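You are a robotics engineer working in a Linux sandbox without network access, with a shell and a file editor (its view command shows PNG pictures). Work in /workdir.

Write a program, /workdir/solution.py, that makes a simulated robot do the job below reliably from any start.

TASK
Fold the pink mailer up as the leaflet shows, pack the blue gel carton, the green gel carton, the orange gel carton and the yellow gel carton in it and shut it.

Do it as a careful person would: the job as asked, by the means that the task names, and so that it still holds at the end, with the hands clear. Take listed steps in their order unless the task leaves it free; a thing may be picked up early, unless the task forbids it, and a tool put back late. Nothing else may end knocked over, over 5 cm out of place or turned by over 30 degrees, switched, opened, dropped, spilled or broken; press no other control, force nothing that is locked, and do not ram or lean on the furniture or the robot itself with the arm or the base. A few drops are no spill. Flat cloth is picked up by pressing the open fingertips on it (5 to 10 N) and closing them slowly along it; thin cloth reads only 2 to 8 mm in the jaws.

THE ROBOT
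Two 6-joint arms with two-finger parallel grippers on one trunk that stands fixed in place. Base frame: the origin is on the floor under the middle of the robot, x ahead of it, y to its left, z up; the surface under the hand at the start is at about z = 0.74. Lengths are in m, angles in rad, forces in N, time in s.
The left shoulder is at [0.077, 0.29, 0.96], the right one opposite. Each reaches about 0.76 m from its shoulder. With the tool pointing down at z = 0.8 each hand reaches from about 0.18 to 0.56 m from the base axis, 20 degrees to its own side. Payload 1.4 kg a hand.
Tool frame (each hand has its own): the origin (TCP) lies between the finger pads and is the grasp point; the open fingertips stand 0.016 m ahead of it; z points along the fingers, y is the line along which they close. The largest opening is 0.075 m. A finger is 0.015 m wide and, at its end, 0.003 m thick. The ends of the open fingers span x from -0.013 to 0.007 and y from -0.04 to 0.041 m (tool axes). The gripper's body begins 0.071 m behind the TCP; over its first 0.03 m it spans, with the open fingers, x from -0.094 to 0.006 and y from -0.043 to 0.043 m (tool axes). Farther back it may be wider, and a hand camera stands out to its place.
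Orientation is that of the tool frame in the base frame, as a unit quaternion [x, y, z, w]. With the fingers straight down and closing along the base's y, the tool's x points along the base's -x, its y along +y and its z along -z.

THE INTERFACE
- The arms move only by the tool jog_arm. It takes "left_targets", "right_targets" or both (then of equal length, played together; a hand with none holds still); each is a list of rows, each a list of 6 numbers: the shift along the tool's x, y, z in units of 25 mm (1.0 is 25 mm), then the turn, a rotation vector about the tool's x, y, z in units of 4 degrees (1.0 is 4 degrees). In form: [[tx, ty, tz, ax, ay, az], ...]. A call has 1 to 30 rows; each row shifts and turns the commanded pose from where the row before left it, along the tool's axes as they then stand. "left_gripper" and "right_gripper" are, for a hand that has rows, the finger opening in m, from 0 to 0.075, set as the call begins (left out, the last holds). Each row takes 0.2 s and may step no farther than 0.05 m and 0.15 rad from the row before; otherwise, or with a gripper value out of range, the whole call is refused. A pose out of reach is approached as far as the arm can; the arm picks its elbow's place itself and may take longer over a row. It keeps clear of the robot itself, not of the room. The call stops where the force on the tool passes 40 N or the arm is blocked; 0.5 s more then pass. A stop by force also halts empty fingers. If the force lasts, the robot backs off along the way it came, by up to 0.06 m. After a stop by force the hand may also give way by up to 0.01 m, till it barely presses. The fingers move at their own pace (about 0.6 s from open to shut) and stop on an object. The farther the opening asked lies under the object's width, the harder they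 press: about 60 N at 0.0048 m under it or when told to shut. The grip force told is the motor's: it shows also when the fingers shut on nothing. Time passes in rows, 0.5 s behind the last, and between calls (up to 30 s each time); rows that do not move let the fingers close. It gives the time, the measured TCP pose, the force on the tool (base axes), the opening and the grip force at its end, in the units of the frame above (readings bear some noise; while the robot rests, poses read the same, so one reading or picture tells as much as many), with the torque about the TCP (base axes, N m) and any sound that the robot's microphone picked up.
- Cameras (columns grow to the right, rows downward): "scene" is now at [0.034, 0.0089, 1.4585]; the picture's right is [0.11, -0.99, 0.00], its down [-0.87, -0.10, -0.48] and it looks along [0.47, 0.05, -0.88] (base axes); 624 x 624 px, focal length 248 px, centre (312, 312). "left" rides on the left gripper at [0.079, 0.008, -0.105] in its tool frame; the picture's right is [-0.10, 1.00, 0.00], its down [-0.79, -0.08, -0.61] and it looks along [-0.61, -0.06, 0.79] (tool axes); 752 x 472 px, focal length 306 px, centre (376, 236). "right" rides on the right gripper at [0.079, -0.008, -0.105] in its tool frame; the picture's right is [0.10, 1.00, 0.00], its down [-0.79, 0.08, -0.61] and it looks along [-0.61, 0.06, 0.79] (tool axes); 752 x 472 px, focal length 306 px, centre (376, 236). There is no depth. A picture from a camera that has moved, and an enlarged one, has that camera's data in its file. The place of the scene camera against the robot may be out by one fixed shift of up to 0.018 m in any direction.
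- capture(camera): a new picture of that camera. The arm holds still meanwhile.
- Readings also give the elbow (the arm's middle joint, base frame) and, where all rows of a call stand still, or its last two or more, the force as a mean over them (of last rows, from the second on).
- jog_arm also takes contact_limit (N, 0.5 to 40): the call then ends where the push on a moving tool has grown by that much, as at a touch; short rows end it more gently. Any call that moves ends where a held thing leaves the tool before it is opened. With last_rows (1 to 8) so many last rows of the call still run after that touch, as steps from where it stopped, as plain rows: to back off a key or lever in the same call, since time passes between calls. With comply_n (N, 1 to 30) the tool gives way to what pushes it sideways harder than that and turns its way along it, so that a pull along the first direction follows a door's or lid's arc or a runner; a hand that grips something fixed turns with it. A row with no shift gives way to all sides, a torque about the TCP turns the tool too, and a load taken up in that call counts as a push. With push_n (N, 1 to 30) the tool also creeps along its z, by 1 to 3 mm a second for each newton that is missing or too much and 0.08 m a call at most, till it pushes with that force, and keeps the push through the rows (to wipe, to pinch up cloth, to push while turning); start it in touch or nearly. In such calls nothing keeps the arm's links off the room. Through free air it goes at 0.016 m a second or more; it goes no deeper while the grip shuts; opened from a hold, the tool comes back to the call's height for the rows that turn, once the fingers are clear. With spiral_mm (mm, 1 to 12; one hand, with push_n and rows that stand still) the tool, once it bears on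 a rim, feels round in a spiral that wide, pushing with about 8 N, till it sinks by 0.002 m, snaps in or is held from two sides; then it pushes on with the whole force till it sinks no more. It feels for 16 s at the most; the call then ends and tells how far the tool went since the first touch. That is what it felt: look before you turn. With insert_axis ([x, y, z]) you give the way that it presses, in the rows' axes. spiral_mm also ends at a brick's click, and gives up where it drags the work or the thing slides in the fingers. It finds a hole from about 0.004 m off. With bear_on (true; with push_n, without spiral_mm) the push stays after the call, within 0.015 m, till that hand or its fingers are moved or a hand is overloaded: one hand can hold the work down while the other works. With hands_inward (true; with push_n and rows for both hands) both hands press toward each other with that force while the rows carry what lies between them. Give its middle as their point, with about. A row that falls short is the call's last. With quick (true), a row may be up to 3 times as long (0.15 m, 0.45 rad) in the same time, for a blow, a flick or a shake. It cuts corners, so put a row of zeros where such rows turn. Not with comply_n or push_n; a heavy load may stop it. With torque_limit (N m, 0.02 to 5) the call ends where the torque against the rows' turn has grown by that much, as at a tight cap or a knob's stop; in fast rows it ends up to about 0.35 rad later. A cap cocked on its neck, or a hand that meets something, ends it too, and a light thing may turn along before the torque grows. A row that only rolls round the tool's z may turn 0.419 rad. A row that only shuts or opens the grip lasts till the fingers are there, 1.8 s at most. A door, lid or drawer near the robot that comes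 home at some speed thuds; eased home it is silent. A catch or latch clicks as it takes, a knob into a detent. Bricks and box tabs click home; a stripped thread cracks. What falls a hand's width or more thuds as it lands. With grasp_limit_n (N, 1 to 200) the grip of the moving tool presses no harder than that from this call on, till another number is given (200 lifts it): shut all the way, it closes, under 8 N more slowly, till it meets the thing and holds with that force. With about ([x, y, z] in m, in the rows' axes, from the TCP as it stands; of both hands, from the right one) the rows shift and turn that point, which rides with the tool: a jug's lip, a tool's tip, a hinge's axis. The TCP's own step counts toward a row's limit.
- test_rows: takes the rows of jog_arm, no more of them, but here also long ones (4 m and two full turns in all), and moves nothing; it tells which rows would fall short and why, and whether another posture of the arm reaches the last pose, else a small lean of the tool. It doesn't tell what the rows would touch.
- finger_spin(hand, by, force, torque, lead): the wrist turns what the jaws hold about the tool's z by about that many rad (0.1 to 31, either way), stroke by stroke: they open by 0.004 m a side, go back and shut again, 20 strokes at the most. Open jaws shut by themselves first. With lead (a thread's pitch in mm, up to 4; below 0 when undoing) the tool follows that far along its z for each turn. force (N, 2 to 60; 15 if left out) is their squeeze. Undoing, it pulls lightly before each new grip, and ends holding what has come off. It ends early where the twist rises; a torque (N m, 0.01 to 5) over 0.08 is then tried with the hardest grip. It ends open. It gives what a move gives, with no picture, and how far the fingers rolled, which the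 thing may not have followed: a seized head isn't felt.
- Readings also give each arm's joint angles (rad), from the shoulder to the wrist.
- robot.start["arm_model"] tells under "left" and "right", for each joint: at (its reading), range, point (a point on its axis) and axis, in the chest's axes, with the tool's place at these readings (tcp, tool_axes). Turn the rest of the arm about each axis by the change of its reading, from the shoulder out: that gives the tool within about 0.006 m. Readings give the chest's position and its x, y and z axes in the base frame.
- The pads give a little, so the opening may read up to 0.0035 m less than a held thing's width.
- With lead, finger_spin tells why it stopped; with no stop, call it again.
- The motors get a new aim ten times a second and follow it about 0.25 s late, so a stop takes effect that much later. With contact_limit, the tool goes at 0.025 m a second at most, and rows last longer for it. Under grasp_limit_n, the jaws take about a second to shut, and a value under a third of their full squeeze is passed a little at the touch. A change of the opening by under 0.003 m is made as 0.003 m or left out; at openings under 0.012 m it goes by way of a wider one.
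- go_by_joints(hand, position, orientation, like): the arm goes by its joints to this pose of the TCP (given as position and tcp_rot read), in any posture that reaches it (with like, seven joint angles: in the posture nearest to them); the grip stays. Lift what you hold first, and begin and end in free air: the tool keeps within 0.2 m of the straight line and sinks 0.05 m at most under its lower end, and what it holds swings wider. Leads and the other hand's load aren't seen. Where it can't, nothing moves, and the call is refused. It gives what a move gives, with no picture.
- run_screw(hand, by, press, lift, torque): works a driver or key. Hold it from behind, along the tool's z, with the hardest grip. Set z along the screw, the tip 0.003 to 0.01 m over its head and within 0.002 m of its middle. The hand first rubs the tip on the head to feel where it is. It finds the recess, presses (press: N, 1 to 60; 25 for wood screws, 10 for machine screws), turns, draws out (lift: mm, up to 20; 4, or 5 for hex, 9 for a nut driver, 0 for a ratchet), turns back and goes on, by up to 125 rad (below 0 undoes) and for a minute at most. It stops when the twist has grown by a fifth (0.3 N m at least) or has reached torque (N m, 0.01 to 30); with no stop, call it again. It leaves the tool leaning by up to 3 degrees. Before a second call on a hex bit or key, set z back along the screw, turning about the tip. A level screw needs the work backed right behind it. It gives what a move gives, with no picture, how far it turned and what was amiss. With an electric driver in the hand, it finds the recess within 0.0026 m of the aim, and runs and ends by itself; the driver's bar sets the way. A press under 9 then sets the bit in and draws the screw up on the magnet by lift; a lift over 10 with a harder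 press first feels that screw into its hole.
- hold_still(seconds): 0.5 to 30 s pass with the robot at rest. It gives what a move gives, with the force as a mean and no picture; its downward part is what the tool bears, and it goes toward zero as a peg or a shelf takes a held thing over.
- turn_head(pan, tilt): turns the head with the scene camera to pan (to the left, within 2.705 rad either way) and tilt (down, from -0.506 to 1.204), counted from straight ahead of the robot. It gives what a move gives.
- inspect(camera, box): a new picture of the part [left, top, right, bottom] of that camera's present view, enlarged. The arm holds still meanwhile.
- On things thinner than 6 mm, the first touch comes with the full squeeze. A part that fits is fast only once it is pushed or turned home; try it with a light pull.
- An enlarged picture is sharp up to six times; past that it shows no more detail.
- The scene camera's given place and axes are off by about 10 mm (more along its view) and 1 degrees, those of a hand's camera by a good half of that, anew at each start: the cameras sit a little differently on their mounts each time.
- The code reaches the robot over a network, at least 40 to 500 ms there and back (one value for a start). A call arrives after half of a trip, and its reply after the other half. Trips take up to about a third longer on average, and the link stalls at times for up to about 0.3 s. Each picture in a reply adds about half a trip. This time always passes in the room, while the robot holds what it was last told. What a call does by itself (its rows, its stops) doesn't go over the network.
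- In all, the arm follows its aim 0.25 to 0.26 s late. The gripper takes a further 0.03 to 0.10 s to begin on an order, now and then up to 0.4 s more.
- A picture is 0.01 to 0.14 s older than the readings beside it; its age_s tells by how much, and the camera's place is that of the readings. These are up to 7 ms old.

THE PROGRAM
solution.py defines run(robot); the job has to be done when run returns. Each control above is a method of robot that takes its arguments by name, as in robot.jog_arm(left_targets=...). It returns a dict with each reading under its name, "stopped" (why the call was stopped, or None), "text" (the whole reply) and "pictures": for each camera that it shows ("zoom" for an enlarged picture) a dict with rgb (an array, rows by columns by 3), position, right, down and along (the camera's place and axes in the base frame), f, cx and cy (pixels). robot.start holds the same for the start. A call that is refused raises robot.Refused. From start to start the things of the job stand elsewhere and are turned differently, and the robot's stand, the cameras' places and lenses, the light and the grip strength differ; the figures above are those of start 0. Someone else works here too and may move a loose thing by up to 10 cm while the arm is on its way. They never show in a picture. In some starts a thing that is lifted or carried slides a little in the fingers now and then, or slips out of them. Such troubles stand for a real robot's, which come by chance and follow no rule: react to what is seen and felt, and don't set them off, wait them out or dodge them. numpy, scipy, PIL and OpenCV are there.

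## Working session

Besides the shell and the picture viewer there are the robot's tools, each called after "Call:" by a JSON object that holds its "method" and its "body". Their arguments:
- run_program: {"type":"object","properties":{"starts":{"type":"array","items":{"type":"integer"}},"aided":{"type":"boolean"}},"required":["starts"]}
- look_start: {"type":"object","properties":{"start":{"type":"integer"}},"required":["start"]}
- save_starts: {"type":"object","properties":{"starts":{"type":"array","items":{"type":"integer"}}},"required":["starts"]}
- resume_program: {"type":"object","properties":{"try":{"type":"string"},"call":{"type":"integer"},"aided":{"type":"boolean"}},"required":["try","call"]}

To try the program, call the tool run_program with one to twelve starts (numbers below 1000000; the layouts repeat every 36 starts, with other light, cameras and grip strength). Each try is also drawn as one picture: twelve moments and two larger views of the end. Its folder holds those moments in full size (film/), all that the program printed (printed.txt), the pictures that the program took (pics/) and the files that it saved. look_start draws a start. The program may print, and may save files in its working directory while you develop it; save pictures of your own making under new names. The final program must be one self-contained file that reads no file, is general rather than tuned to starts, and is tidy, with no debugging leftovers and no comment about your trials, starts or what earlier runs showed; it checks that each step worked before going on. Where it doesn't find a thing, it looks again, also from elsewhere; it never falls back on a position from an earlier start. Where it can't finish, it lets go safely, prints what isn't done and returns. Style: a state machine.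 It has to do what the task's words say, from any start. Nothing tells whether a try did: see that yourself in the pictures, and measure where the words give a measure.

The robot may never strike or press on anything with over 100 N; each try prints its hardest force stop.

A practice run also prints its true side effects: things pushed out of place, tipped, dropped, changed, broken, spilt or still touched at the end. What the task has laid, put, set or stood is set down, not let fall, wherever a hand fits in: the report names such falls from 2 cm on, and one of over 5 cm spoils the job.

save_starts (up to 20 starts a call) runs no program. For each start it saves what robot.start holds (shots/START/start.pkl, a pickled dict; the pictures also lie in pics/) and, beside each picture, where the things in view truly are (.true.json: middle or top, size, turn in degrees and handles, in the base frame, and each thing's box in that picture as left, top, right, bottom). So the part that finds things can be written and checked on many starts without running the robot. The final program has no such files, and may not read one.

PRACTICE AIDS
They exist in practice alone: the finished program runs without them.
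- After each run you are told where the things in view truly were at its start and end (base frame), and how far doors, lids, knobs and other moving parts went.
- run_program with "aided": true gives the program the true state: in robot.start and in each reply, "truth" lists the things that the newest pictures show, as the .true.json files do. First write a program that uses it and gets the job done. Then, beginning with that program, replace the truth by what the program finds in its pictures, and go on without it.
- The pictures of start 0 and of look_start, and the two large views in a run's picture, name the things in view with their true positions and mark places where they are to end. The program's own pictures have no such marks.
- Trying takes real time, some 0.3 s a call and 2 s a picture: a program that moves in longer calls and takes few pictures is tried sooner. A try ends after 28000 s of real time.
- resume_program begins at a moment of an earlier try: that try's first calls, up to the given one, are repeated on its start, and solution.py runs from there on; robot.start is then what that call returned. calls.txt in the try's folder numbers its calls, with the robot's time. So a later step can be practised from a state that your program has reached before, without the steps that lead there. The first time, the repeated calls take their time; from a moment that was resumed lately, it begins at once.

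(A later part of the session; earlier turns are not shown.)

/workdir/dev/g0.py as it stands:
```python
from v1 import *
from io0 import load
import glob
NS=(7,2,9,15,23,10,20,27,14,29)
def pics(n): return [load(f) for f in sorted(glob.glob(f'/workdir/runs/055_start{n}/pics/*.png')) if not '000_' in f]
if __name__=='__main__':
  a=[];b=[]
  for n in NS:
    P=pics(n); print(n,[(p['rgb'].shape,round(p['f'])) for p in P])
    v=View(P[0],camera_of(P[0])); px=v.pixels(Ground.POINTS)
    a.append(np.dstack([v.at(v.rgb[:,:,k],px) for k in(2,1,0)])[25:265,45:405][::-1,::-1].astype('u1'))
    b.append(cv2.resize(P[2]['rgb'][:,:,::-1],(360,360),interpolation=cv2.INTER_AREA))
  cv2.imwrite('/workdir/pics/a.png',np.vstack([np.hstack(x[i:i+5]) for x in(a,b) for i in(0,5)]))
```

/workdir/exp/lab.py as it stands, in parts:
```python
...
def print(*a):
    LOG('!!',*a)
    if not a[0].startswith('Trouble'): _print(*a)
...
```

```bash
cd /workdir; cat exp/lab.py; cat dev/g2.py; cat dev/s1.py
```

```text
import pickle,time,traceback
np.set_printoptions(suppress=True,precision=1,linewidth=200)
TRUE_NAMES={'front':'front wall','back':'back wall','tuck':'tuck flap'}
def true_name(n):
    n=TRUE_NAMES.get(n,n).replace('outer','outer wall').replace('inner','inner wall').replace(' top',' wall top').replace(' wing',' lid wing')
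    return 'pink mailer '+n
def true_angles(truth):
    T={t['name']:t for t in truth}; ang={n:T[true_name(n)]['now']*DEG for n in PANELS if 'now' in T.get(true_name(n),{})}
    return ang,T
def short(k): return k.replace('left ','L').replace('right ','R').replace(' ear','E').replace('front','F').replace('back','B').replace('outer','o').replace('inner','i').replace('top','t').replace('wing','w')
def fmt(a): return ' '.join('%s=%.0f'%(short(k),v/DEG) for k,v in a.items())
class Tap:
    def __init__(s,r): s.r=r; s.start=r.start; s.calls=0; s.last=r.start; s.Refused=r.Refused; s.moved=0; s.t=0; s.truth={t['name']:t for t in r.start.get('truth',[])}; s.when={}; s.pics=[]
    def __getattr__(s,k):
        f=getattr(s.r,k)
        def g(**kw):
            s.calls+=1; s.last=f(**kw); s.t=s.last.get('t',s.t)
            if 'left_position' in s.last: s.moved=s.calls
            for t in s.last.get('truth',[]): s.truth[t['name']]=t; s.when[t['name']]=s.calls
            if k=='capture' and kw['camera']=='scene': s.wide=s.last['pictures']['scene']
            if k in('capture','inspect'): s.pics=s.pics[-5:]+list(s.last['pictures'].values())
            if s.last.get('heard'): LOG('   SOUND',s.last['heard'])
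            if s.last.get('stopped'): LOG('   STOP',s.last['stopped'][:200])
            return s.last
        return g
NOTES=[]
def LOG(*a): NOTES.append(' '.join(map(str,a)))
RESUME=None; STOP_AT=None; USE_TRUTH=True
class Lab(Job):
    def __init__(s,robot):
        robot=Tap(robot); s.meta=[]; s.line=''; s.shown={}; saved=None; s.off=np.zeros(2)
        if RESUME:
            saved=pickle.load(open('/workdir/runs/%s/meta.pkl'%RESUME[0],'rb')); robot.start={**saved['start'],**robot.start,'pictures':saved['start']['pictures']}
        Job.__init__(s,robot); s.hands.note=s.note; s.start={k:v for k,v in robot.start.items()}
        if saved:
            m=[x for x in saved['looks'] if x['call']==RESUME[1]][0]; robot.calls=RESUME[1]
            for arm,(o,mt) in zip(s.body.arms,m['arms']): arm.offsets,arm.mount=o,mt; s.body.anchor(arm,arm.reading)
            s.eyes.camera,s.eyes.wood,s.seated,s.packed,s.off=m['camera'],m['wood'],set(m['seated']),m['packed'] if isinstance(m['packed'],dict) else {c:k for k,c in enumerate(m['packed'])},m['off']
            s.tries=Counter({(Step(*k) if isinstance(k,tuple) else k):v for k,v in m['tries']}); s.hands.mailer=Mailer.lying(*m['prior']); s.changing=m['changing']; s.folds=dict(m['before']); s.before=dict(m['before'])
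            t=s.table; t.tray=Block(*saved['tray']); t.inside=saved['inside']; t.field=np.repeat(saved['field'],2,0); s.mapped=True
            t.cartons={c:Block(p,CARTON,h) for c,(p,h) in zip(m.get('colours',COLOURS),m['cartons'])}
            def look_round():
                s.look(); s.find_cartons(); return getattr(s,RESUME[2] if len(RESUME)>2 else m['state'])
            s.look_round=look_round
        for name in('bring_in','fold_walls','fold_sides','fold_lid','pack','close'):
            def wrap(f=getattr(s,name),name=name):
                def g():
                    s.state=name
                    if name==STOP_AT: raise Impasse('stop')
                    return f()
                g.__name__=name; return g
            setattr(s,name,wrap())
        s.state='calibrate'
        if saved:
            for n,a in m['true'].items(): robot.truth.setdefault(true_name(n),dict(name=true_name(n),now=a/DEG))
    def note(s,tag,arm,pic=False):
        r=s.body.reply; tr=(s.robot.capture(camera='scene') if pic and 'truth' in r and DETAIL else r).get('truth',[]); ang,T=true_angles(tr)
        t,R=tool_pose(arm.aim,arm.side); A=about(2,s.mailer.heading); f=lambda v:' '.join('%.0f'%x for x in v@A)
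        ch={k:v for k,v in ang.items() if abs(v-s.shown.get(k,0))>1*DEG}; s.shown.update(ch)
        mv=f(np.r_[np.array(T['pink mailer']['centre'][:2])*1000+s.off-s.mailer.place[:2],0])[:-2]+' %.0f'%((T['pink mailer']['yaw']-s.mailer.heading/DEG+180)%360-180) if 'pink mailer' in T else ''
        LOG(f' {tag:8s}{arm.name[0]} c{s.robot.calls} gap {arm.gap:.1f} lag',f(arm.point()-t-R@TIP),'rot',f(turn_vector(arm.pose[1]@R.T)/DEG),'F',f(np.linalg.lstsq(spot_rates(arm.q,arm.side,TIP)/(STICTION*STIFFNESS)[:,None],(arm.command-arm.reading)/STICTION,rcond=None)[0]),'W',*[np.linalg.norm(r.get(n+'_wrist_force',0)).round().astype(int) for n in('left','right')],'|',fmt(ch),'| mv',mv,s.tabs(ang) if tag[:4] in('seat','sque') else '')
    def dump(s): open('notes.txt','w').write('\n'.join(NOTES)+'\n')
    def tabs(s,a):
        out=''
        for n in('left ','right '):
            o,t,i=(a.get(n+k,np.nan) for k in('outer','top','inner'))
            if o>1.3: out+=' u%.2f h%.2f'%(108.3-(63*np.sin(o-np.pi/2)+6.8*np.sin(o+t-np.pi/2)+64*np.sin(o+t+i-np.pi/2)),63*np.sin(o)+6.8*np.sin(o+t)+64*np.sin(o+t+i))
        return out
    def note_plan(s,step,plans):
        s.line='%s %s %.1f'%(step,''.join('LR'[p.side<0] for p in plans),plan_cost(plans)); LOG('==',s.line,'t%.0f'%s.robot.t)
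        for p in plans:
            t,R=tool_pose(p.q[2],p.side); LOG('   tip',(t+R@TIP-s.mailer.place)@s.mailer.axes,'z',R[:,2]@s.mailer.axes*10,'x',R[:,0]@s.mailer.axes*10)
    def note_check(s,good,bad): LOG('   check',good,bad)
    def note_carton(s,carton,found,colour):
        T=s.robot.truth.get(colour+' gel carton'); d=lambda p,h:'%s %.0f'%(((p-carton.middle)@carton.axes)[:2],((h-carton.heading)/DEG+90)%180-90)
        LOG('   carton',carton.middle,'hand',found and d(found.middle,found.heading),'true',T and d(np.array(T['centre'])*1000+np.r_[s.off,0],T['yaw']*DEG))
    def note_calibration(s):
        cal=s.calibration; res=[]
        for i,(pv,ax,w) in cal.fits.items():
            (arm,rd,*_),k=cal.shots[i]; cam=arm.camera(arm.true(rd)); m=cal.mailers[k]
            res.append(np.r_[arm.side,pivot_of(*cam)-m.point('base',pv),turn_vector(cam[1]@(m.axes@ax).T)/DEG])
        res=np.array(res); T={t['name']:t for t in s.robot.last.get('truth',[])+s.start.get('truth',[])[:0]}
        tr={t['name']:t for t in s.robot.capture(camera='scene').get('truth',[])} if 'truth' in s.robot.last else {}
        if tr: s.off=s.mailer.place[:2]-np.array(tr['pink mailer']['centre'][:2])*1000
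        LOG('CAL',len(cal.fits),'/',len(cal.shots),'off',s.off,[np.sqrt(np.mean(np.square(res[res[:,0]==k,1:]),0)).round(1).tolist() for k in(1,-1)],'camshift',s.eyes.camera[0]-camera_of(s.robot.last['pictures']['scene' if 'scene' in s.robot.last['pictures'] else 'zoom'])[0])
        for a in s.body.arms: LOG('   ',a.offsets/DEG,a.mount[0])
        if tr: LOG('   cartons',[(b.middle[:2]-np.array(tr[c+' gel carton']['centre'][:2])*1000).round().tolist() for c,b in s.table.cartons.items() if c+' gel carton' in tr])
    def map_table(s):
        Job.map_table(s); s.maps=getattr(s,'maps',0)+1; p=s.robot.wide
        cv2.imwrite('map%d.png'%s.maps,np.asarray(p['rgb'],'u1')[...,::-1]); m=s.mailer
        pickle.dump(dict(pic={**p,'rgb':'map%d.png'%s.maps},camera=s.eyes.camera,hidden=s.eyes.hidden(),wood=s.eyes.wood['scene'],mailer=(*m.place[:2],m.heading),cartons={c:(b.middle,b.heading) for c,b in s.table.cartons.items()}),open('map%d.pkl'%s.maps,'wb'))
    def follow(s):
        m=s.mailer; t=s.table
        meta=dict(call=s.robot.moved,state=s.state,arms=[(a.offsets,a.mount) for a in s.body.arms],camera=s.eyes.camera,wood=dict(s.eyes.wood),seated=list(s.seated),packed=dict(s.packed),off=s.off,
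            tries=[(tuple(k) if isinstance(k,tuple) else k,v) for k,v in s.tries.items()],prior=(*m.place[:2],m.heading,dict(m.angles)),changing=dict(s.changing),hidden=s.eyes.hidden(),line=s.line,
            before=getattr(s,'before',dict(m.angles)),cartons=[(b.middle,b.heading) for b in t.cartons.values()],colours=list(t.cartons))
        s.meta.append(meta); s.robot.pics=[]; tipped=False
        if USE_TRUTH:
            wide=s.eyes.wide(); meta['wide']=s.robot.calls; tr=list(s.robot.truth.values()); ang,T=true_angles(tr); m=m.folded({**s.changing,**ang})
            c=np.array(T['pink mailer']['centre'][:2])*1000+s.off; true=Mailer.lying(*c,T['pink mailer']['yaw']*DEG,m.angles)
            view=s.eyes.close(corners_of(true),30); meta['zoom']=s.robot.calls
            x,_,counts=fit_edges(lambda x:(shifted(true,x),[view]),(3,3,DEG),(5,3,3)); new=shifted(true,x)
            new=new.folded({k:0.0 for k,v in new.angles.items() if abs(v)<1.5*DEG}); extra='fit %s %d/%d'%(x/(1,1,DEG),*counts)
        else:
            if 'truth' in s.start: s.eyes.wide()
            try: new,tipped=Job.follow(s)
            finally:
                meta['files']=[{**p,'rgb':'look%d_%d.png'%(meta['call'],k)} for k,p in enumerate(s.robot.pics)]
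                for p,f in zip(s.robot.pics,meta['files']): cv2.imwrite(f['rgb'],np.asarray(p['rgb'],'u1')[...,::-1])
            meta['zoom']=s.robot.calls; ang,T=true_angles(s.robot.truth.values()); extra='d%.2f'%getattr(s,'trust',0)+' TIPPED'*tipped
            if ang:
                fresh={k:v for k,v in ang.items() if s.robot.when.get(true_name(k),0)>s.robot.moved}; e=dict(zip(JOINTS,joints_of(new.angles)-joints_of({**new.angles,**fresh})))
                e={k:v for k,v in e.items() if abs(v)>4.5*DEG}; extra+=' ERR '*bool(e)+fmt(e)
                if 'pink mailer' in T:
                    d=new.place[:2]-np.array(T['pink mailer']['centre'][:2])*1000-s.off
                    if abs(d).max()>6: extra+=' pos %s'%d.round()
        s.dump()
        meta.update(true=ang,when={n:s.robot.when.get(true_name(n),0) for n in ang},pose=T.get('pink mailer'),result=(*new.place[:2],new.heading,dict(new.angles)))
        ch={k:v for k,v in new.angles.items() if abs(v-meta['before'][k])>2.5*DEG or k in s.changing}; s.before=dict(new.angles); s.shown=dict(new.angles)
        LOG('## c%d'%meta['call'],s.line,'->',fmt(ch),'| (%.0f,%.0f,%.0f)'%(*new.place[:2],pose_of(new)[2]/DEG+90),'moved %.0f'%np.linalg.norm(new.place-s.mailer.place),extra); s.line='(look)'
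        return new,tipped
DETAIL=True
_print=print
def print(*a):
    LOG('!!',*a)
    if not a[0].startswith('Trouble'): _print(*a)
def run(robot):
    t0=time.process_time(); lab=Lab(robot)
    try: lab.run()
    except Exception: print(traceback.format_exc()[-900:])
    import resource
    t=lab.table; _print('t %.0f cpu %.0f mem %.0f'%(lab.robot.t,time.process_time()-t0,resource.getrusage(0).ru_maxrss/1e3)); lab.dump()
    pickle.dump(dict(start=lab.start,looks=lab.meta,tray=t.tray and (t.tray.middle,2*t.tray.half,t.tray.heading),inside=t.inside,field=t.field[::2]),open('meta.pkl','wb'))
from g0 import *
PARK=np.vstack([arm_balls(PARKED*(s,1,1,1,1,1),s,75) for s in(1,-1)])+(0,0,0,10)
import glob,pickle,os
def world(n,verbose=False):
    fs=sorted(f for k in range(n,400,36) for f in glob.glob('/workdir/runs/*_start%d/map2.pkl'%k)) if isinstance(n,int) else [n]
    if fs:
        d=pickle.load(open(fs[-1],'rb')); p={**d['pic'],'rgb':cv2.imread(os.path.dirname(fs[-1])+'/'+d['pic']['rgb'])[...,::-1]}
        v=View(p,d['camera'],d['hidden']); v.rgb=p['rgb']; m=Mailer.lying(*d['mailer']); S=Table(); S.cartons={c:Block(a,CARTON,h) for c,(a,h) in d['cartons'].items()}
        cs=list(S.cartons.values()); S.tray=tray_under(cs); S.survey(v,d['wood'],m); return v,m,cs,S.tray,S
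    T=things(n); t=T['pink mailer']
    if n in NS: P=pics(n); v=View(P[0],camera_of(P[0]),PARK); z=View(P[1],camera_of(P[1]),PARK); z2=View(P[2],camera_of(P[2]),PARK)
    else: z=z2=v=startview(n)[0]
    m=Mailer.lying(t['centre'][0]*1000,t['centre'][1]*1000,t['yaw']*DEG)
    _,z,_,c=fit_camera(m,z,(20,DEG),(30,20,12,8,5,3,3) if n in NS else (12,8,5,3,3)); v=v.seen_from(z.place,z.axes); z2=z2.seen_from(z.place,z.axes)
    wood=wood_colour([v],m); out=''; cs=[]
    for col in COLOURS:
        tt=T.get(col+' gel carton')
        if not tt: continue
        cs.append(Block(np.array(tt['centre'])*1000,CARTON,tt['yaw']*DEG))
        for vv in (v,z2) if verbose else ():
            r=find_carton(vv,wood,col,TABLE+8,m)
            out+=' none' if not r else ' (%.0f,%.0f,%.0f°;%.1f)'%(*(r[0].middle-cs[-1].middle)[:2],(r[0].heading/DEG-tt['yaw']+90)%180-90,r[1])
    if verbose: print(n,wood.round(2).tolist(),out)
    S=Table(); S.tray=tray=tray_under(cs); S.cartons=dict(zip(COLOURS,cs)); S.survey(v,wood,m); return v,m,cs,tray,S
if __name__=='__main__':
  ims=[]
  for n in NS:
    v,m,cs,tray,S=world(n); px=v.pixels(Ground.POINTS); bare,top,h=S.dbg
    im=np.dstack([v.at(v.rgb[:,:,k],px) for k in(2,1,0)])
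    im[h>0]=im[h>0]*.4+np.c_[0*h[h>0],255-h[h>0]*.8,h[h>0]*.8]*.6
    im[top^grown(top,-1)]=(255,0,0); im[bare^grown(bare,-1)]=(255,255,0); t=Ground.fill([box_corners(tray)])>0; im[t^grown(t,-1)]=(255,0,255)
    ims.append(im[25:265,45:405][::-1,::-1].clip(0,255).astype('u1'))
  cv2.imwrite('/workdir/pics/a.png',np.vstack([np.hstack(ims[i:i+5]) for i in(0,5)]))
"offline: the whole folding sequence with nominal outcomes"
from g2 import *
CACHE={}
def opts(st,A):
    k=(st,tuple(round(v/DEG) for v in A.values()))
    if k not in CACHE: CACHE[k]=st.choices(A)
    return CACHE[k]
AB={'pry front':'pF','fold front':'fF','pry ear':'pE','raise back':'rB','fold back':'fB','pry side':'pS','fold ear':'E','lift side':'L','curl side':'C','roll first side':'R1','roll side':'R2','fold tuck':'T','fold wing':'W','close':'CL'}
def sim(n,until=None):
    v,m,cs,tray,S=world(n); tries=Counter(); seated=set(); out='%d (%.0f,%.0f,%.0f)'%(n,*m.place[:2],m.heading/DEG+90); t0=time.time(); drags=0
    flat,raised=m.angles,{**m.angles,**Step('pry front').outcome()}; pry,fold=opts(Step('pry front'),flat),opts(Step('fold front'),raised)
    def cost_at(mailer):
        cost=plan_cost(best_plans(pry,mailer,S))
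        return cost if cost>POOR_PLAN else max(cost,plan_cost(best_plans(fold,mailer.folded(raised),S)))
    for k in range(MOST_DRAGS):
        c0=cost_at(m)+(pose_distance(pose_of(m),HOME)>220 and not k)
        if c0<=GOOD_PLAN*(1+k/2): break
        r=Route(m,S,True); cell,c=r.find_place(cost_at)
        if not c<c0-.15: break
        try: dr=r.drag(cell)
        except Trouble: out+=' NOTOW to %s'%(POSES[cell]/(1,1,DEG)+(0,0,90)); break
        m=dr[1]; out+=' ~(%.0f,%.0f,%.0f)'%(*m.place[:2],m.heading/DEG+90)
    while True:
        d={k:a/DEG for k,a in m.angles.items()}
        steps=wall_steps(d,tries,False) or side_steps(d,tries,seated) or lid_steps(d,tries)
        if not steps or steps[0].kind==until: break
        ps=[(st,best_plans(opts(st,m.angles),m,S)) for st in steps]; st,p=min(ps,key=lambda x:plan_cost(x[1]))
        if plan_cost(p)>GOOD_PLAN*len(p or [1]):
            r=Route(m,S,True); t=time.time(); cell,c=r.find_place(lambda mm:plan_cost(best_plans([o for st2 in steps[:2] for o in opts(st2,m.angles)],mm,S))); dt=time.time()-t
            if c<plan_cost(p)-0.15:
                try: dr=r.drag(cell); drags+=1
                except Trouble: dr=None
                if not dr or drags>12: out+=' NODRAG to %s'%(POSES[cell]/(1,1,DEG)+(0,0,90)); break
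                m=dr[1]; out+=' >(%.0f,%.0f,%.0f)%s%s'%(*m.place[:2],m.heading/DEG+90,'',''); continue
            if not p: out+=' FAIL '+str(st); break
        out+=' %s%s'%(AB[st.kind],' rl'[st.side].strip())+('' if plan_cost(p)<.35*len(p) else '[%.1f]'%plan_cost(p))
        m=m.folded(st.outcome()); tries[st]+=1
        if st.kind=='fold back': m=m.folded({'front':80*DEG,'back':77*DEG,st.name:0.0}); tries[Step('fold front')]=3
        if 'roll' in st.kind: seated.add(st.side)
    print(out,'cpu %.0f'%(time.time()-t0),flush=True); return m,S
if __name__=='__main__':
    for n in eval(sys.argv[1]): sim(n,*sys.argv[2:])
```

```bash
cd /workdir; ls runs/081_start63 runs/081_start63/film | head -60
```

```text
runs/081_start63:
calls.txt
film
film.png
look116_0.png
look116_1.png
look116_2.png
look116_3.png
look138_0.png
look138_1.png
look159_0.png
look159_1.png
look180_0.png
look180_1.png
look198_0.png
look198_1.png
look219_0.png
look219_1.png
look85_0.png
look85_1.png
look85_2.png
look85_3.png
map1.pkl
map1.png
map2.pkl
map2.png
map3.pkl
map3.png
meta.pkl
notes.txt
pics
printed.txt
solution.py

runs/081_start63/film:
00_0s.png
01_34s.png
02_72s.png
03_130s.png
04_158s.png
05_212s.png
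06_269s.png
07_346s.png
08_420s.png
09_538s.png
10_637s.png
11_675s.png
```

View /workdir/runs/081_start63/film.png

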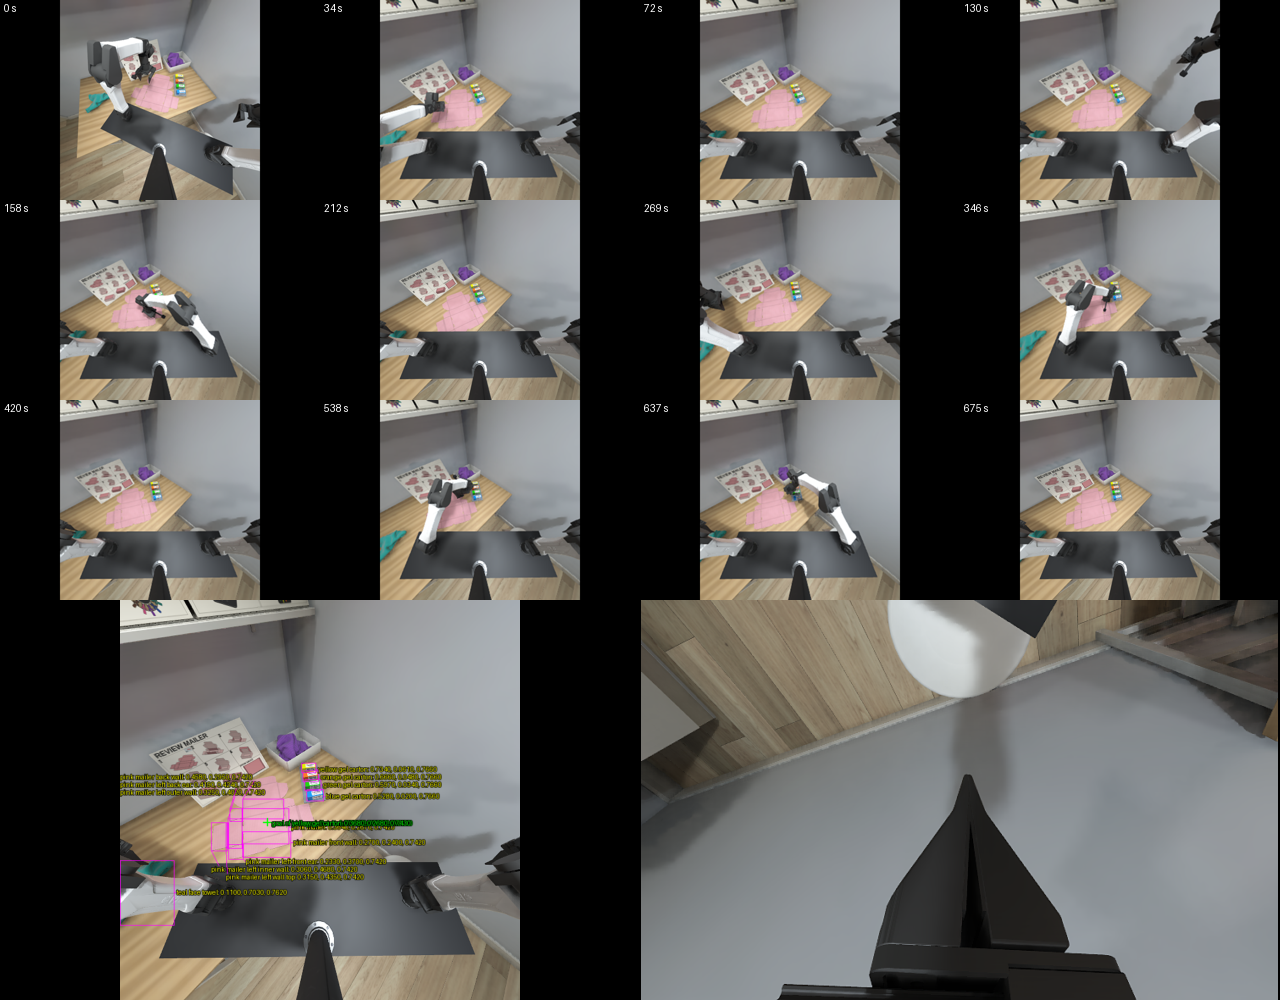

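```bash
cd /workdir/runs/081_start63; python3 -c "
import cv2,numpy as np
ims=[cv2.imread(f) for f in ['map1.png','look85_2.png','look116_2.png']]
print([i.shape for i in ims])
cv2.imwrite('/workdir/pics/a.png',np.hstack([cv2.resize(i,(624,624)) for i in ims]))"
```

```text
[(624, 624, 3), (624, 624, 3), (624, 624, 3)]
```

View /workdir/pics/a.png

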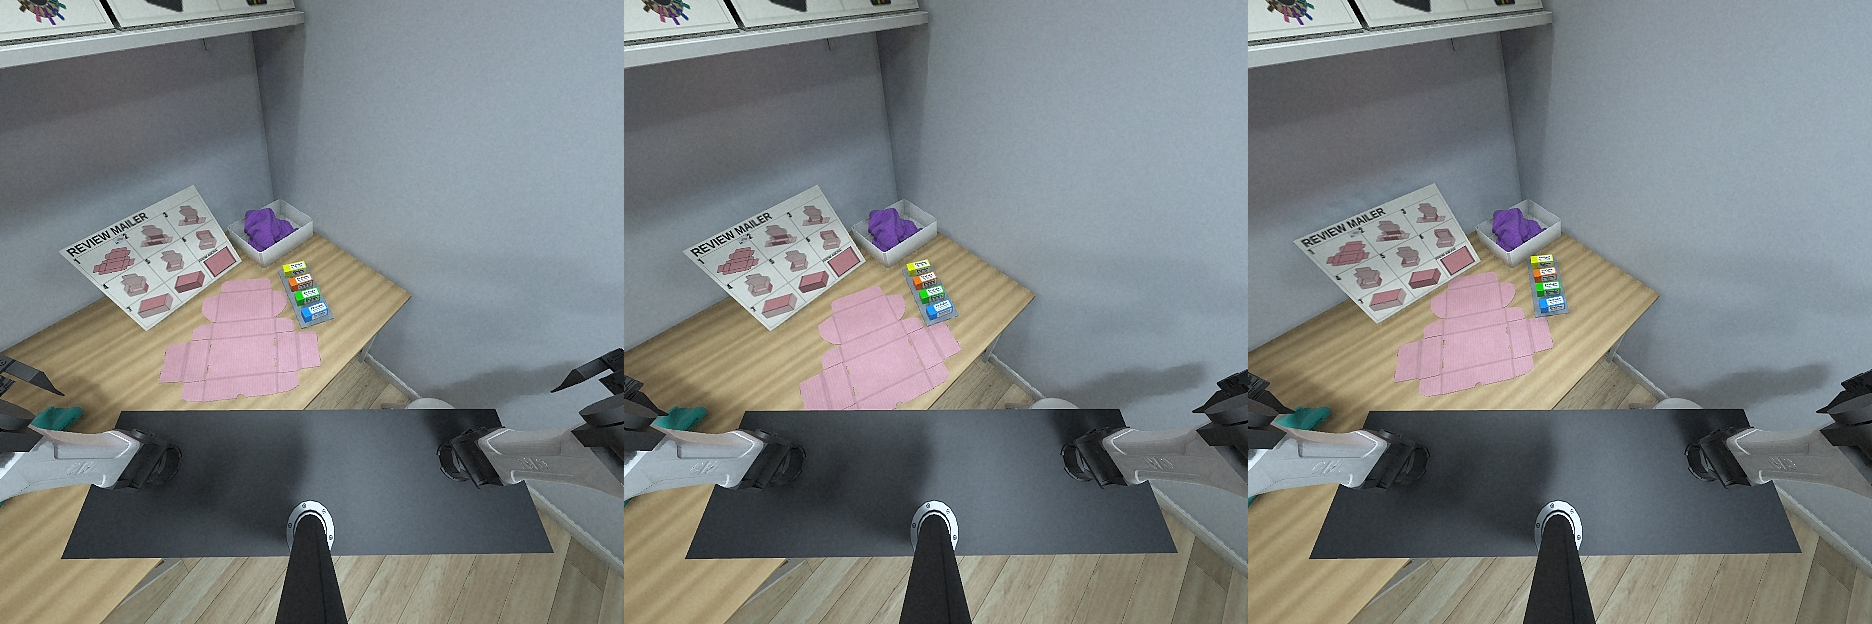

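```bash
cd /workdir; cat src/30_world.py | sed -n 1,110p; sed -n '/^class Table/,$p' src/54_find_things.py
```

```text
# ---------------------------------------------------------------- room for the arms
# An arm is a set of balls; the fingers, which have to work close to the card, get many small ones.

WANTED_ROOM, LEAST_ROOM = 12.0, 5.0


def finger_balls():
    balls = []
    for z, thickness, count in ((14.5, 3, 3), (11, 3.5, 3), (7, 4.3, 3), (2, 5, 4), (-4, 6.2, 4), (-11, 7.7, 4),
                                (-19, 9.8, 4), (-28, 12.5, 4), (-39, 16, 4), (-52, 21, 4), (-63, 22, 4)):
        back = max(-7 - 1.04 * (16 - z), -92)
        for x in np.linspace(7 - thickness / 2, back + thickness / 2 + 1.5, count):
            balls.append((x, thickness / 2, z, thickness / 2))
    return np.array(balls)


FINE_FINGER = finger_balls()
ROUGH_FINGER = np.array([(0, 2, 10, 8), (-8, 3, -8, 15), (-10, 7, -36, 19), (-42, 7, -36, 17), (-10, 11, -60, 19),
                         (-45, 11, -60, 19), (-76, 11, -60, 17)], float)
PALM = np.array([(x, y, -86, 16) for x in (-78, -55, -32, -10) for y in (-28, 0, 28)]
                + [(-44, 0, -114, 31), (-44, 0, -140, 31), (-44, 0, -168, 37), (86, 0, -118, 23)]
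                + [(x, 0, -126, 12) for x in (0, 20, 40, 60)], float)
# The link, how far along it, how far above it, and the radius.
LINKS = np.array([(0, 0.35, 0, 45), (0, 0.6, 0, 45), (0, 0.82, 0, 48), (1, 0.0, 0, 55), (1, 0.0, 55, 50), (1, 0.25, 30, 55),
                  (1, 0.45, 25, 40), (1, 0.62, 15, 38), (1, 0.8, 8, 36), (2, 0.0, 0, 40), (2, 0.5, 0, 38),
                  (2, 0.1, 35, 38), (2, 0.5, 62, 37), (2, 1.0, 48, 33), (2, 1.0, 72, 37)])


def hand_balls(gap, finger=ROUGH_FINGER):
    """The hand's balls in the tool frame (x, y, z, radius), the fingers' first."""
    finger = finger + (0, gap / 2, 0, 0)
    return np.vstack([finger, finger * (1, -1, 1, 1), PALM])


def placed(balls, tcp, axes):
    middles = tcp[..., None, :] + balls[:, :3] @ np.swapaxes(axes, -1, -2)
    return np.concatenate([middles, np.broadcast_to(balls[:, 3:], middles.shape[:-1] + (1,))], -1).astype('f4')


def link_balls(joints):
    joints, link = np.stack(joints, -2), LINKS[:, 0].astype(int)
    spans = np.diff(joints, axis=-2)
    above = unit(np.cross(spans, np.cross(spans[..., :1, :], spans[..., 1:2, :])))
    middles = joints[..., link, :] + LINKS[:, 1:2] * spans[..., link, :] + LINKS[:, 2:3] * above[..., link, :]
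    return np.concatenate([middles, np.broadcast_to(LINKS[:, 3:], middles.shape[:-1] + (1,))], -1).astype('f4')


def arm_balls(q, side, gap):
    joints, tcp, axes = arm_chain(q, side)
    return np.concatenate([placed(hand_balls(gap), tcp, axes), link_balls(joints)], -2)


def card_room(mailer, balls, wanted, names=PANELS):
    """Free distance of each ball from the named panels and the table, exact up to the wanted one."""
    points, radii = np.ascontiguousarray(balls[..., :3]).reshape(-1, 3), balls[..., 3].ravel()
    result = points[:, 2] - TABLE
    for name in names:
        origin, axes = mailer.frames[name]
        near = np.flatnonzero(abs(points @ axes[:, 2].astype('f4') - np.float32(origin @ axes[:, 2]))
                              < radii + (wanted + BOARD))
        if len(near):
            result[near] = np.minimum(result[near], mailer.distance(name, points[near]))
    return (result - radii).reshape(balls.shape[:-1])


def hand_room(mailer, tcp, axes, gap, wanted, touch=False, held=()):
    """Least free distance of the hand from the card and the table; the fingers may meet the held panels.

    With touch, the distance of a finger's part counts the more, the nearer that part is to the tip.
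    """
    balls = hand_balls(gap, FINE_FINGER)
    fingers = 2 * len(FINE_FINGER)
    room = card_room(mailer, placed(balls[fingers:], tcp, axes), wanted).min(-1)
    free = room > 0
    finger_room = card_room(mailer, placed(balls[:fingers], tcp[free], axes[free]), wanted, PANELS.keys() - set(held))
    if touch:
        share = np.clip((np.linalg.norm(balls[:fingers, ::2] - TIP[::2], axis=1) - 8) / 75, 0, 1)
        least, enough = -1.3 + share * (LEAST_ROOM + 1.3), -0.8 + share * (WANTED_ROOM + 0.8)
        finger_room = LEAST_ROOM + (finger_room - least) * (WANTED_ROOM - LEAST_ROOM) / (enough - least)
    room[free] = np.minimum(room[free], finger_room.min(-1))
    return np.minimum(room, wanted)


def ball_room(balls, others, wanted):
    """Free distance of each ball from a set of other balls, exact up to the wanted one."""
    flat = balls.reshape(-1, 4)
    low, high = (others[:, :3] - others[:, 3:]).min(0), (others[:, :3] + others[:, 3:]).max(0)
    near = np.flatnonzero(np.maximum(low - flat[:, :3], flat[:, :3] - high).max(1) < flat[:, 3] + wanted)
    result = np.full(len(flat), 1e3, 'f4')
    centre = others[0, :3]
    far = others[:, :3] - centre
    for part in np.array_split(near, 1 + len(near) * len(others) // 1000000):
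        own = flat[part, :3] - centre
        squares = (own ** 2).sum(1)[:, None] + (far ** 2).sum(1) - 2 * own @ far.T
        result[part] = (np.sqrt(np.maximum(squares, 0)) - others[:, 3]).min(1, initial=1e3) - flat[part, 3]
    return result.reshape(balls.shape[:-1])


class Block:
    """An upright box that the arms keep away from."""

    def __init__(self, middle, size, heading=0.0):
        self.middle, self.half = np.array(middle, 'f4'), np.array(size, 'f4') / 2
        self.heading, self.axes = heading, about(2, heading).astype('f4')

    def room(self, balls):
        beyond = abs((balls[..., :3] - self.middle) @ self.axes) - self.half
        outside = np.maximum(beyond, 0)
        return np.sqrt(np.einsum('...i,...i', outside, outside)) - balls[..., 3]

class Table:
    """How far the table goes and what stands on it. Whatever hides it is taken to be as high as the view allows."""

    TOPS, LAYER = [15.0, 40.0, 70.0, 110.0, 160.0, 220.0, 300.0], 6.0

    def __init__(self):
        self.tray, self.cartons = None, {}
        self.inside = np.full(Ground.SHAPE, 1e3)
        self.field = np.full((70,) + Ground.SHAPE, 1e3, 'f2')

    @property
    def blocks(self):
        return [block for block in (self.tray, *self.cartons.values()) if block]

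    def holding(self, cartons):
        """The same table with other cartons on it."""
        table = copy.copy(self)
        table.cartons = cartons
        return table

    def survey(self, view, wood, mailer):
        red, blue, light, clear = view.from_above(view.red, view.blue, view.light, view.open)
        card = grown(Ground.fill(view.on_level(corners_of(mailer))), 3)
        known = card | grown(Ground.fill([view.on_level(box_corners(block)) for block in self.blocks]), 3)
        alike = (abs(red - wood[0]) < 0.15) & (abs(blue - wood[1]) < 0.12)
        glaring = (light > 5.35) & (blue < wood[1] + 0.3)
        slope = np.dot(np.stack(np.gradient(cv2.GaussianBlur(light, (0, 0), 0.7)), -1), (1, 1j))
        wooden, seen = (alike | glaring) & (abs(slope) < 0.036) & (clear > 0.99), grown(np.pad(clear[1:-1, 1:-1] > 0.99, 1), -4)
        bare = grown(grown(wooden | card, -2), 2) & ~self.floor(grown(grown(wooden & ~card, -2), 2), seen & ~grown(known, 1), slope, mailer)
        parts = cv2.connectedComponents(bare.astype('u1'), connectivity=4)[1]
        bare = grown(parts == np.bincount(parts[card]).argmax(), 2)
        top = Ground.fill([Ground.POINTS[bare & ~grown(card & ~grown(card, -3), 2)]]) > 0
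        self.inside = self.spread(~top) - self.spread(top)
        walls = self.wall_room(top, bare & seen)
        bare |= grown(grown(alike, -3), 4)
        heights = self.heights(view, ~grown(grown(bare | known | (clear < 0.99), 3), -3), self.inside > 14)
        spreads = [self.spread(heights > low) for low in [0.0] + self.TOPS[:-1]]
        for layer in range(len(self.field)):
            self.field[layer] = np.min([walls] + [np.hypot(spread, max(layer * self.LAYER - top, 0))
                                                  for spread, top in zip(spreads, self.TOPS)], axis=0)
        self.dbg = bare, top, heights  #DBG

    @staticmethod
    def floor(wooden, seen, slope, mailer):
        """The cells before the table's front edge: the longest straight rim that the large patches of wood have along the grain."""
        parts = cv2.connectedComponents(wooden.astype('u1'), connectivity=4)[1]
        sizes = np.bincount(parts.ravel(), wooden.ravel())
        main = grown(grown((sizes > sizes.max() / 6)[parts], 2), -2)
        cells, rim, best = Ground.POINTS[main][::7], Ground.POINTS[main & ~grown(main, -1) & seen], (28, UP, np.inf)
        across = np.angle((slope ** 2)[grown(main, -4) & wooden].sum()) / 2 + np.pi
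        for normal in about(2, across + np.arange(-12, 12.1, 0.5) * DEG)[:, :, 0] if len(rim) else ():
            lines = max(np.percentile(cells @ normal, 70), mailer.place @ normal + 80) + np.arange(0, 300, 2.0)
            lengths = np.exp(-((rim @ normal - lines[:, None]) / 4) ** 2).sum(1)
            best = max(best, (lengths.max(), normal, lines[lengths.argmax()]), key=lambda line: line[0])
        return Ground.POINTS @ best[1] > best[2] + 4

    @staticmethod
    def wall_room(top, bare):
        """The distance of each cell from those edges of the table that face away from the robot; walls may stand there."""
        rim = top & ~grown(top, -2)
        outline, edges, options = Ground.POINTS[rim], Ground.POINTS[rim & bare], []
        for angle in np.arange(0, 90, 0.5) * DEG:
            normals = about(2, angle + np.arange(4) * np.pi / 2)[:, :, 0]
            offsets = (outline @ normals.T).max(0)
            options.append((np.exp(-((edges @ normals.T - offsets + 4) / 7) ** 2).sum(), normals, offsets))
        room = np.full(Ground.SHAPE, 1e3)
        for normal, offset in zip(*max(options, key=lambda option: option[0])[1:]):
            if min(offset - arm_base(side) @ normal for side in SIDES) > 300:
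                room = np.minimum(room, offset - Ground.POINTS @ normal)
        return room

    @staticmethod
    def spread(mask):
        """The distance of each cell from a mask."""
        return np.minimum(Ground.CELL * cv2.distanceTransform((~mask).astype('u1'), cv2.DIST_L2, 5), 1e3)

    @staticmethod
    def heights(view, taken, top):
        """For each taken cell that lies on or behind the table, the height of the ray that ends where the free ones begin.

        No thing is taken to be over 150 high at its very rim.
        """
        foot, drop = view.place * (1, 1, 0), view.place[2] - TABLE
        heights, behind, going = np.zeros(Ground.SHAPE), top.copy(), taken.copy()
        for share in np.linspace(0.99, 0.55, 45):
            behind |= Ground.at(top, foot + (Ground.POINTS - foot) * share)
            heights[going] = drop * (1 - share)
            going &= Ground.at(taken, foot + (Ground.POINTS - foot) / share)
        return np.minimum(heights, 150 + 1.5 * Table.spread(~taken)) * behind

    def room(self, balls):
        layer = np.clip((balls[..., 2] - TABLE) / self.LAYER, 0, len(self.field) - 1).astype(int)
        room = self.field[(layer, *Ground.index(balls))] - balls[..., 3]
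        for block in self.blocks:
            room = np.minimum(room, block.room(balls))
        return room

    def support(self, points):
        """How far some points lie inside the table's edge."""
        return Ground.at(self.inside, points)
```

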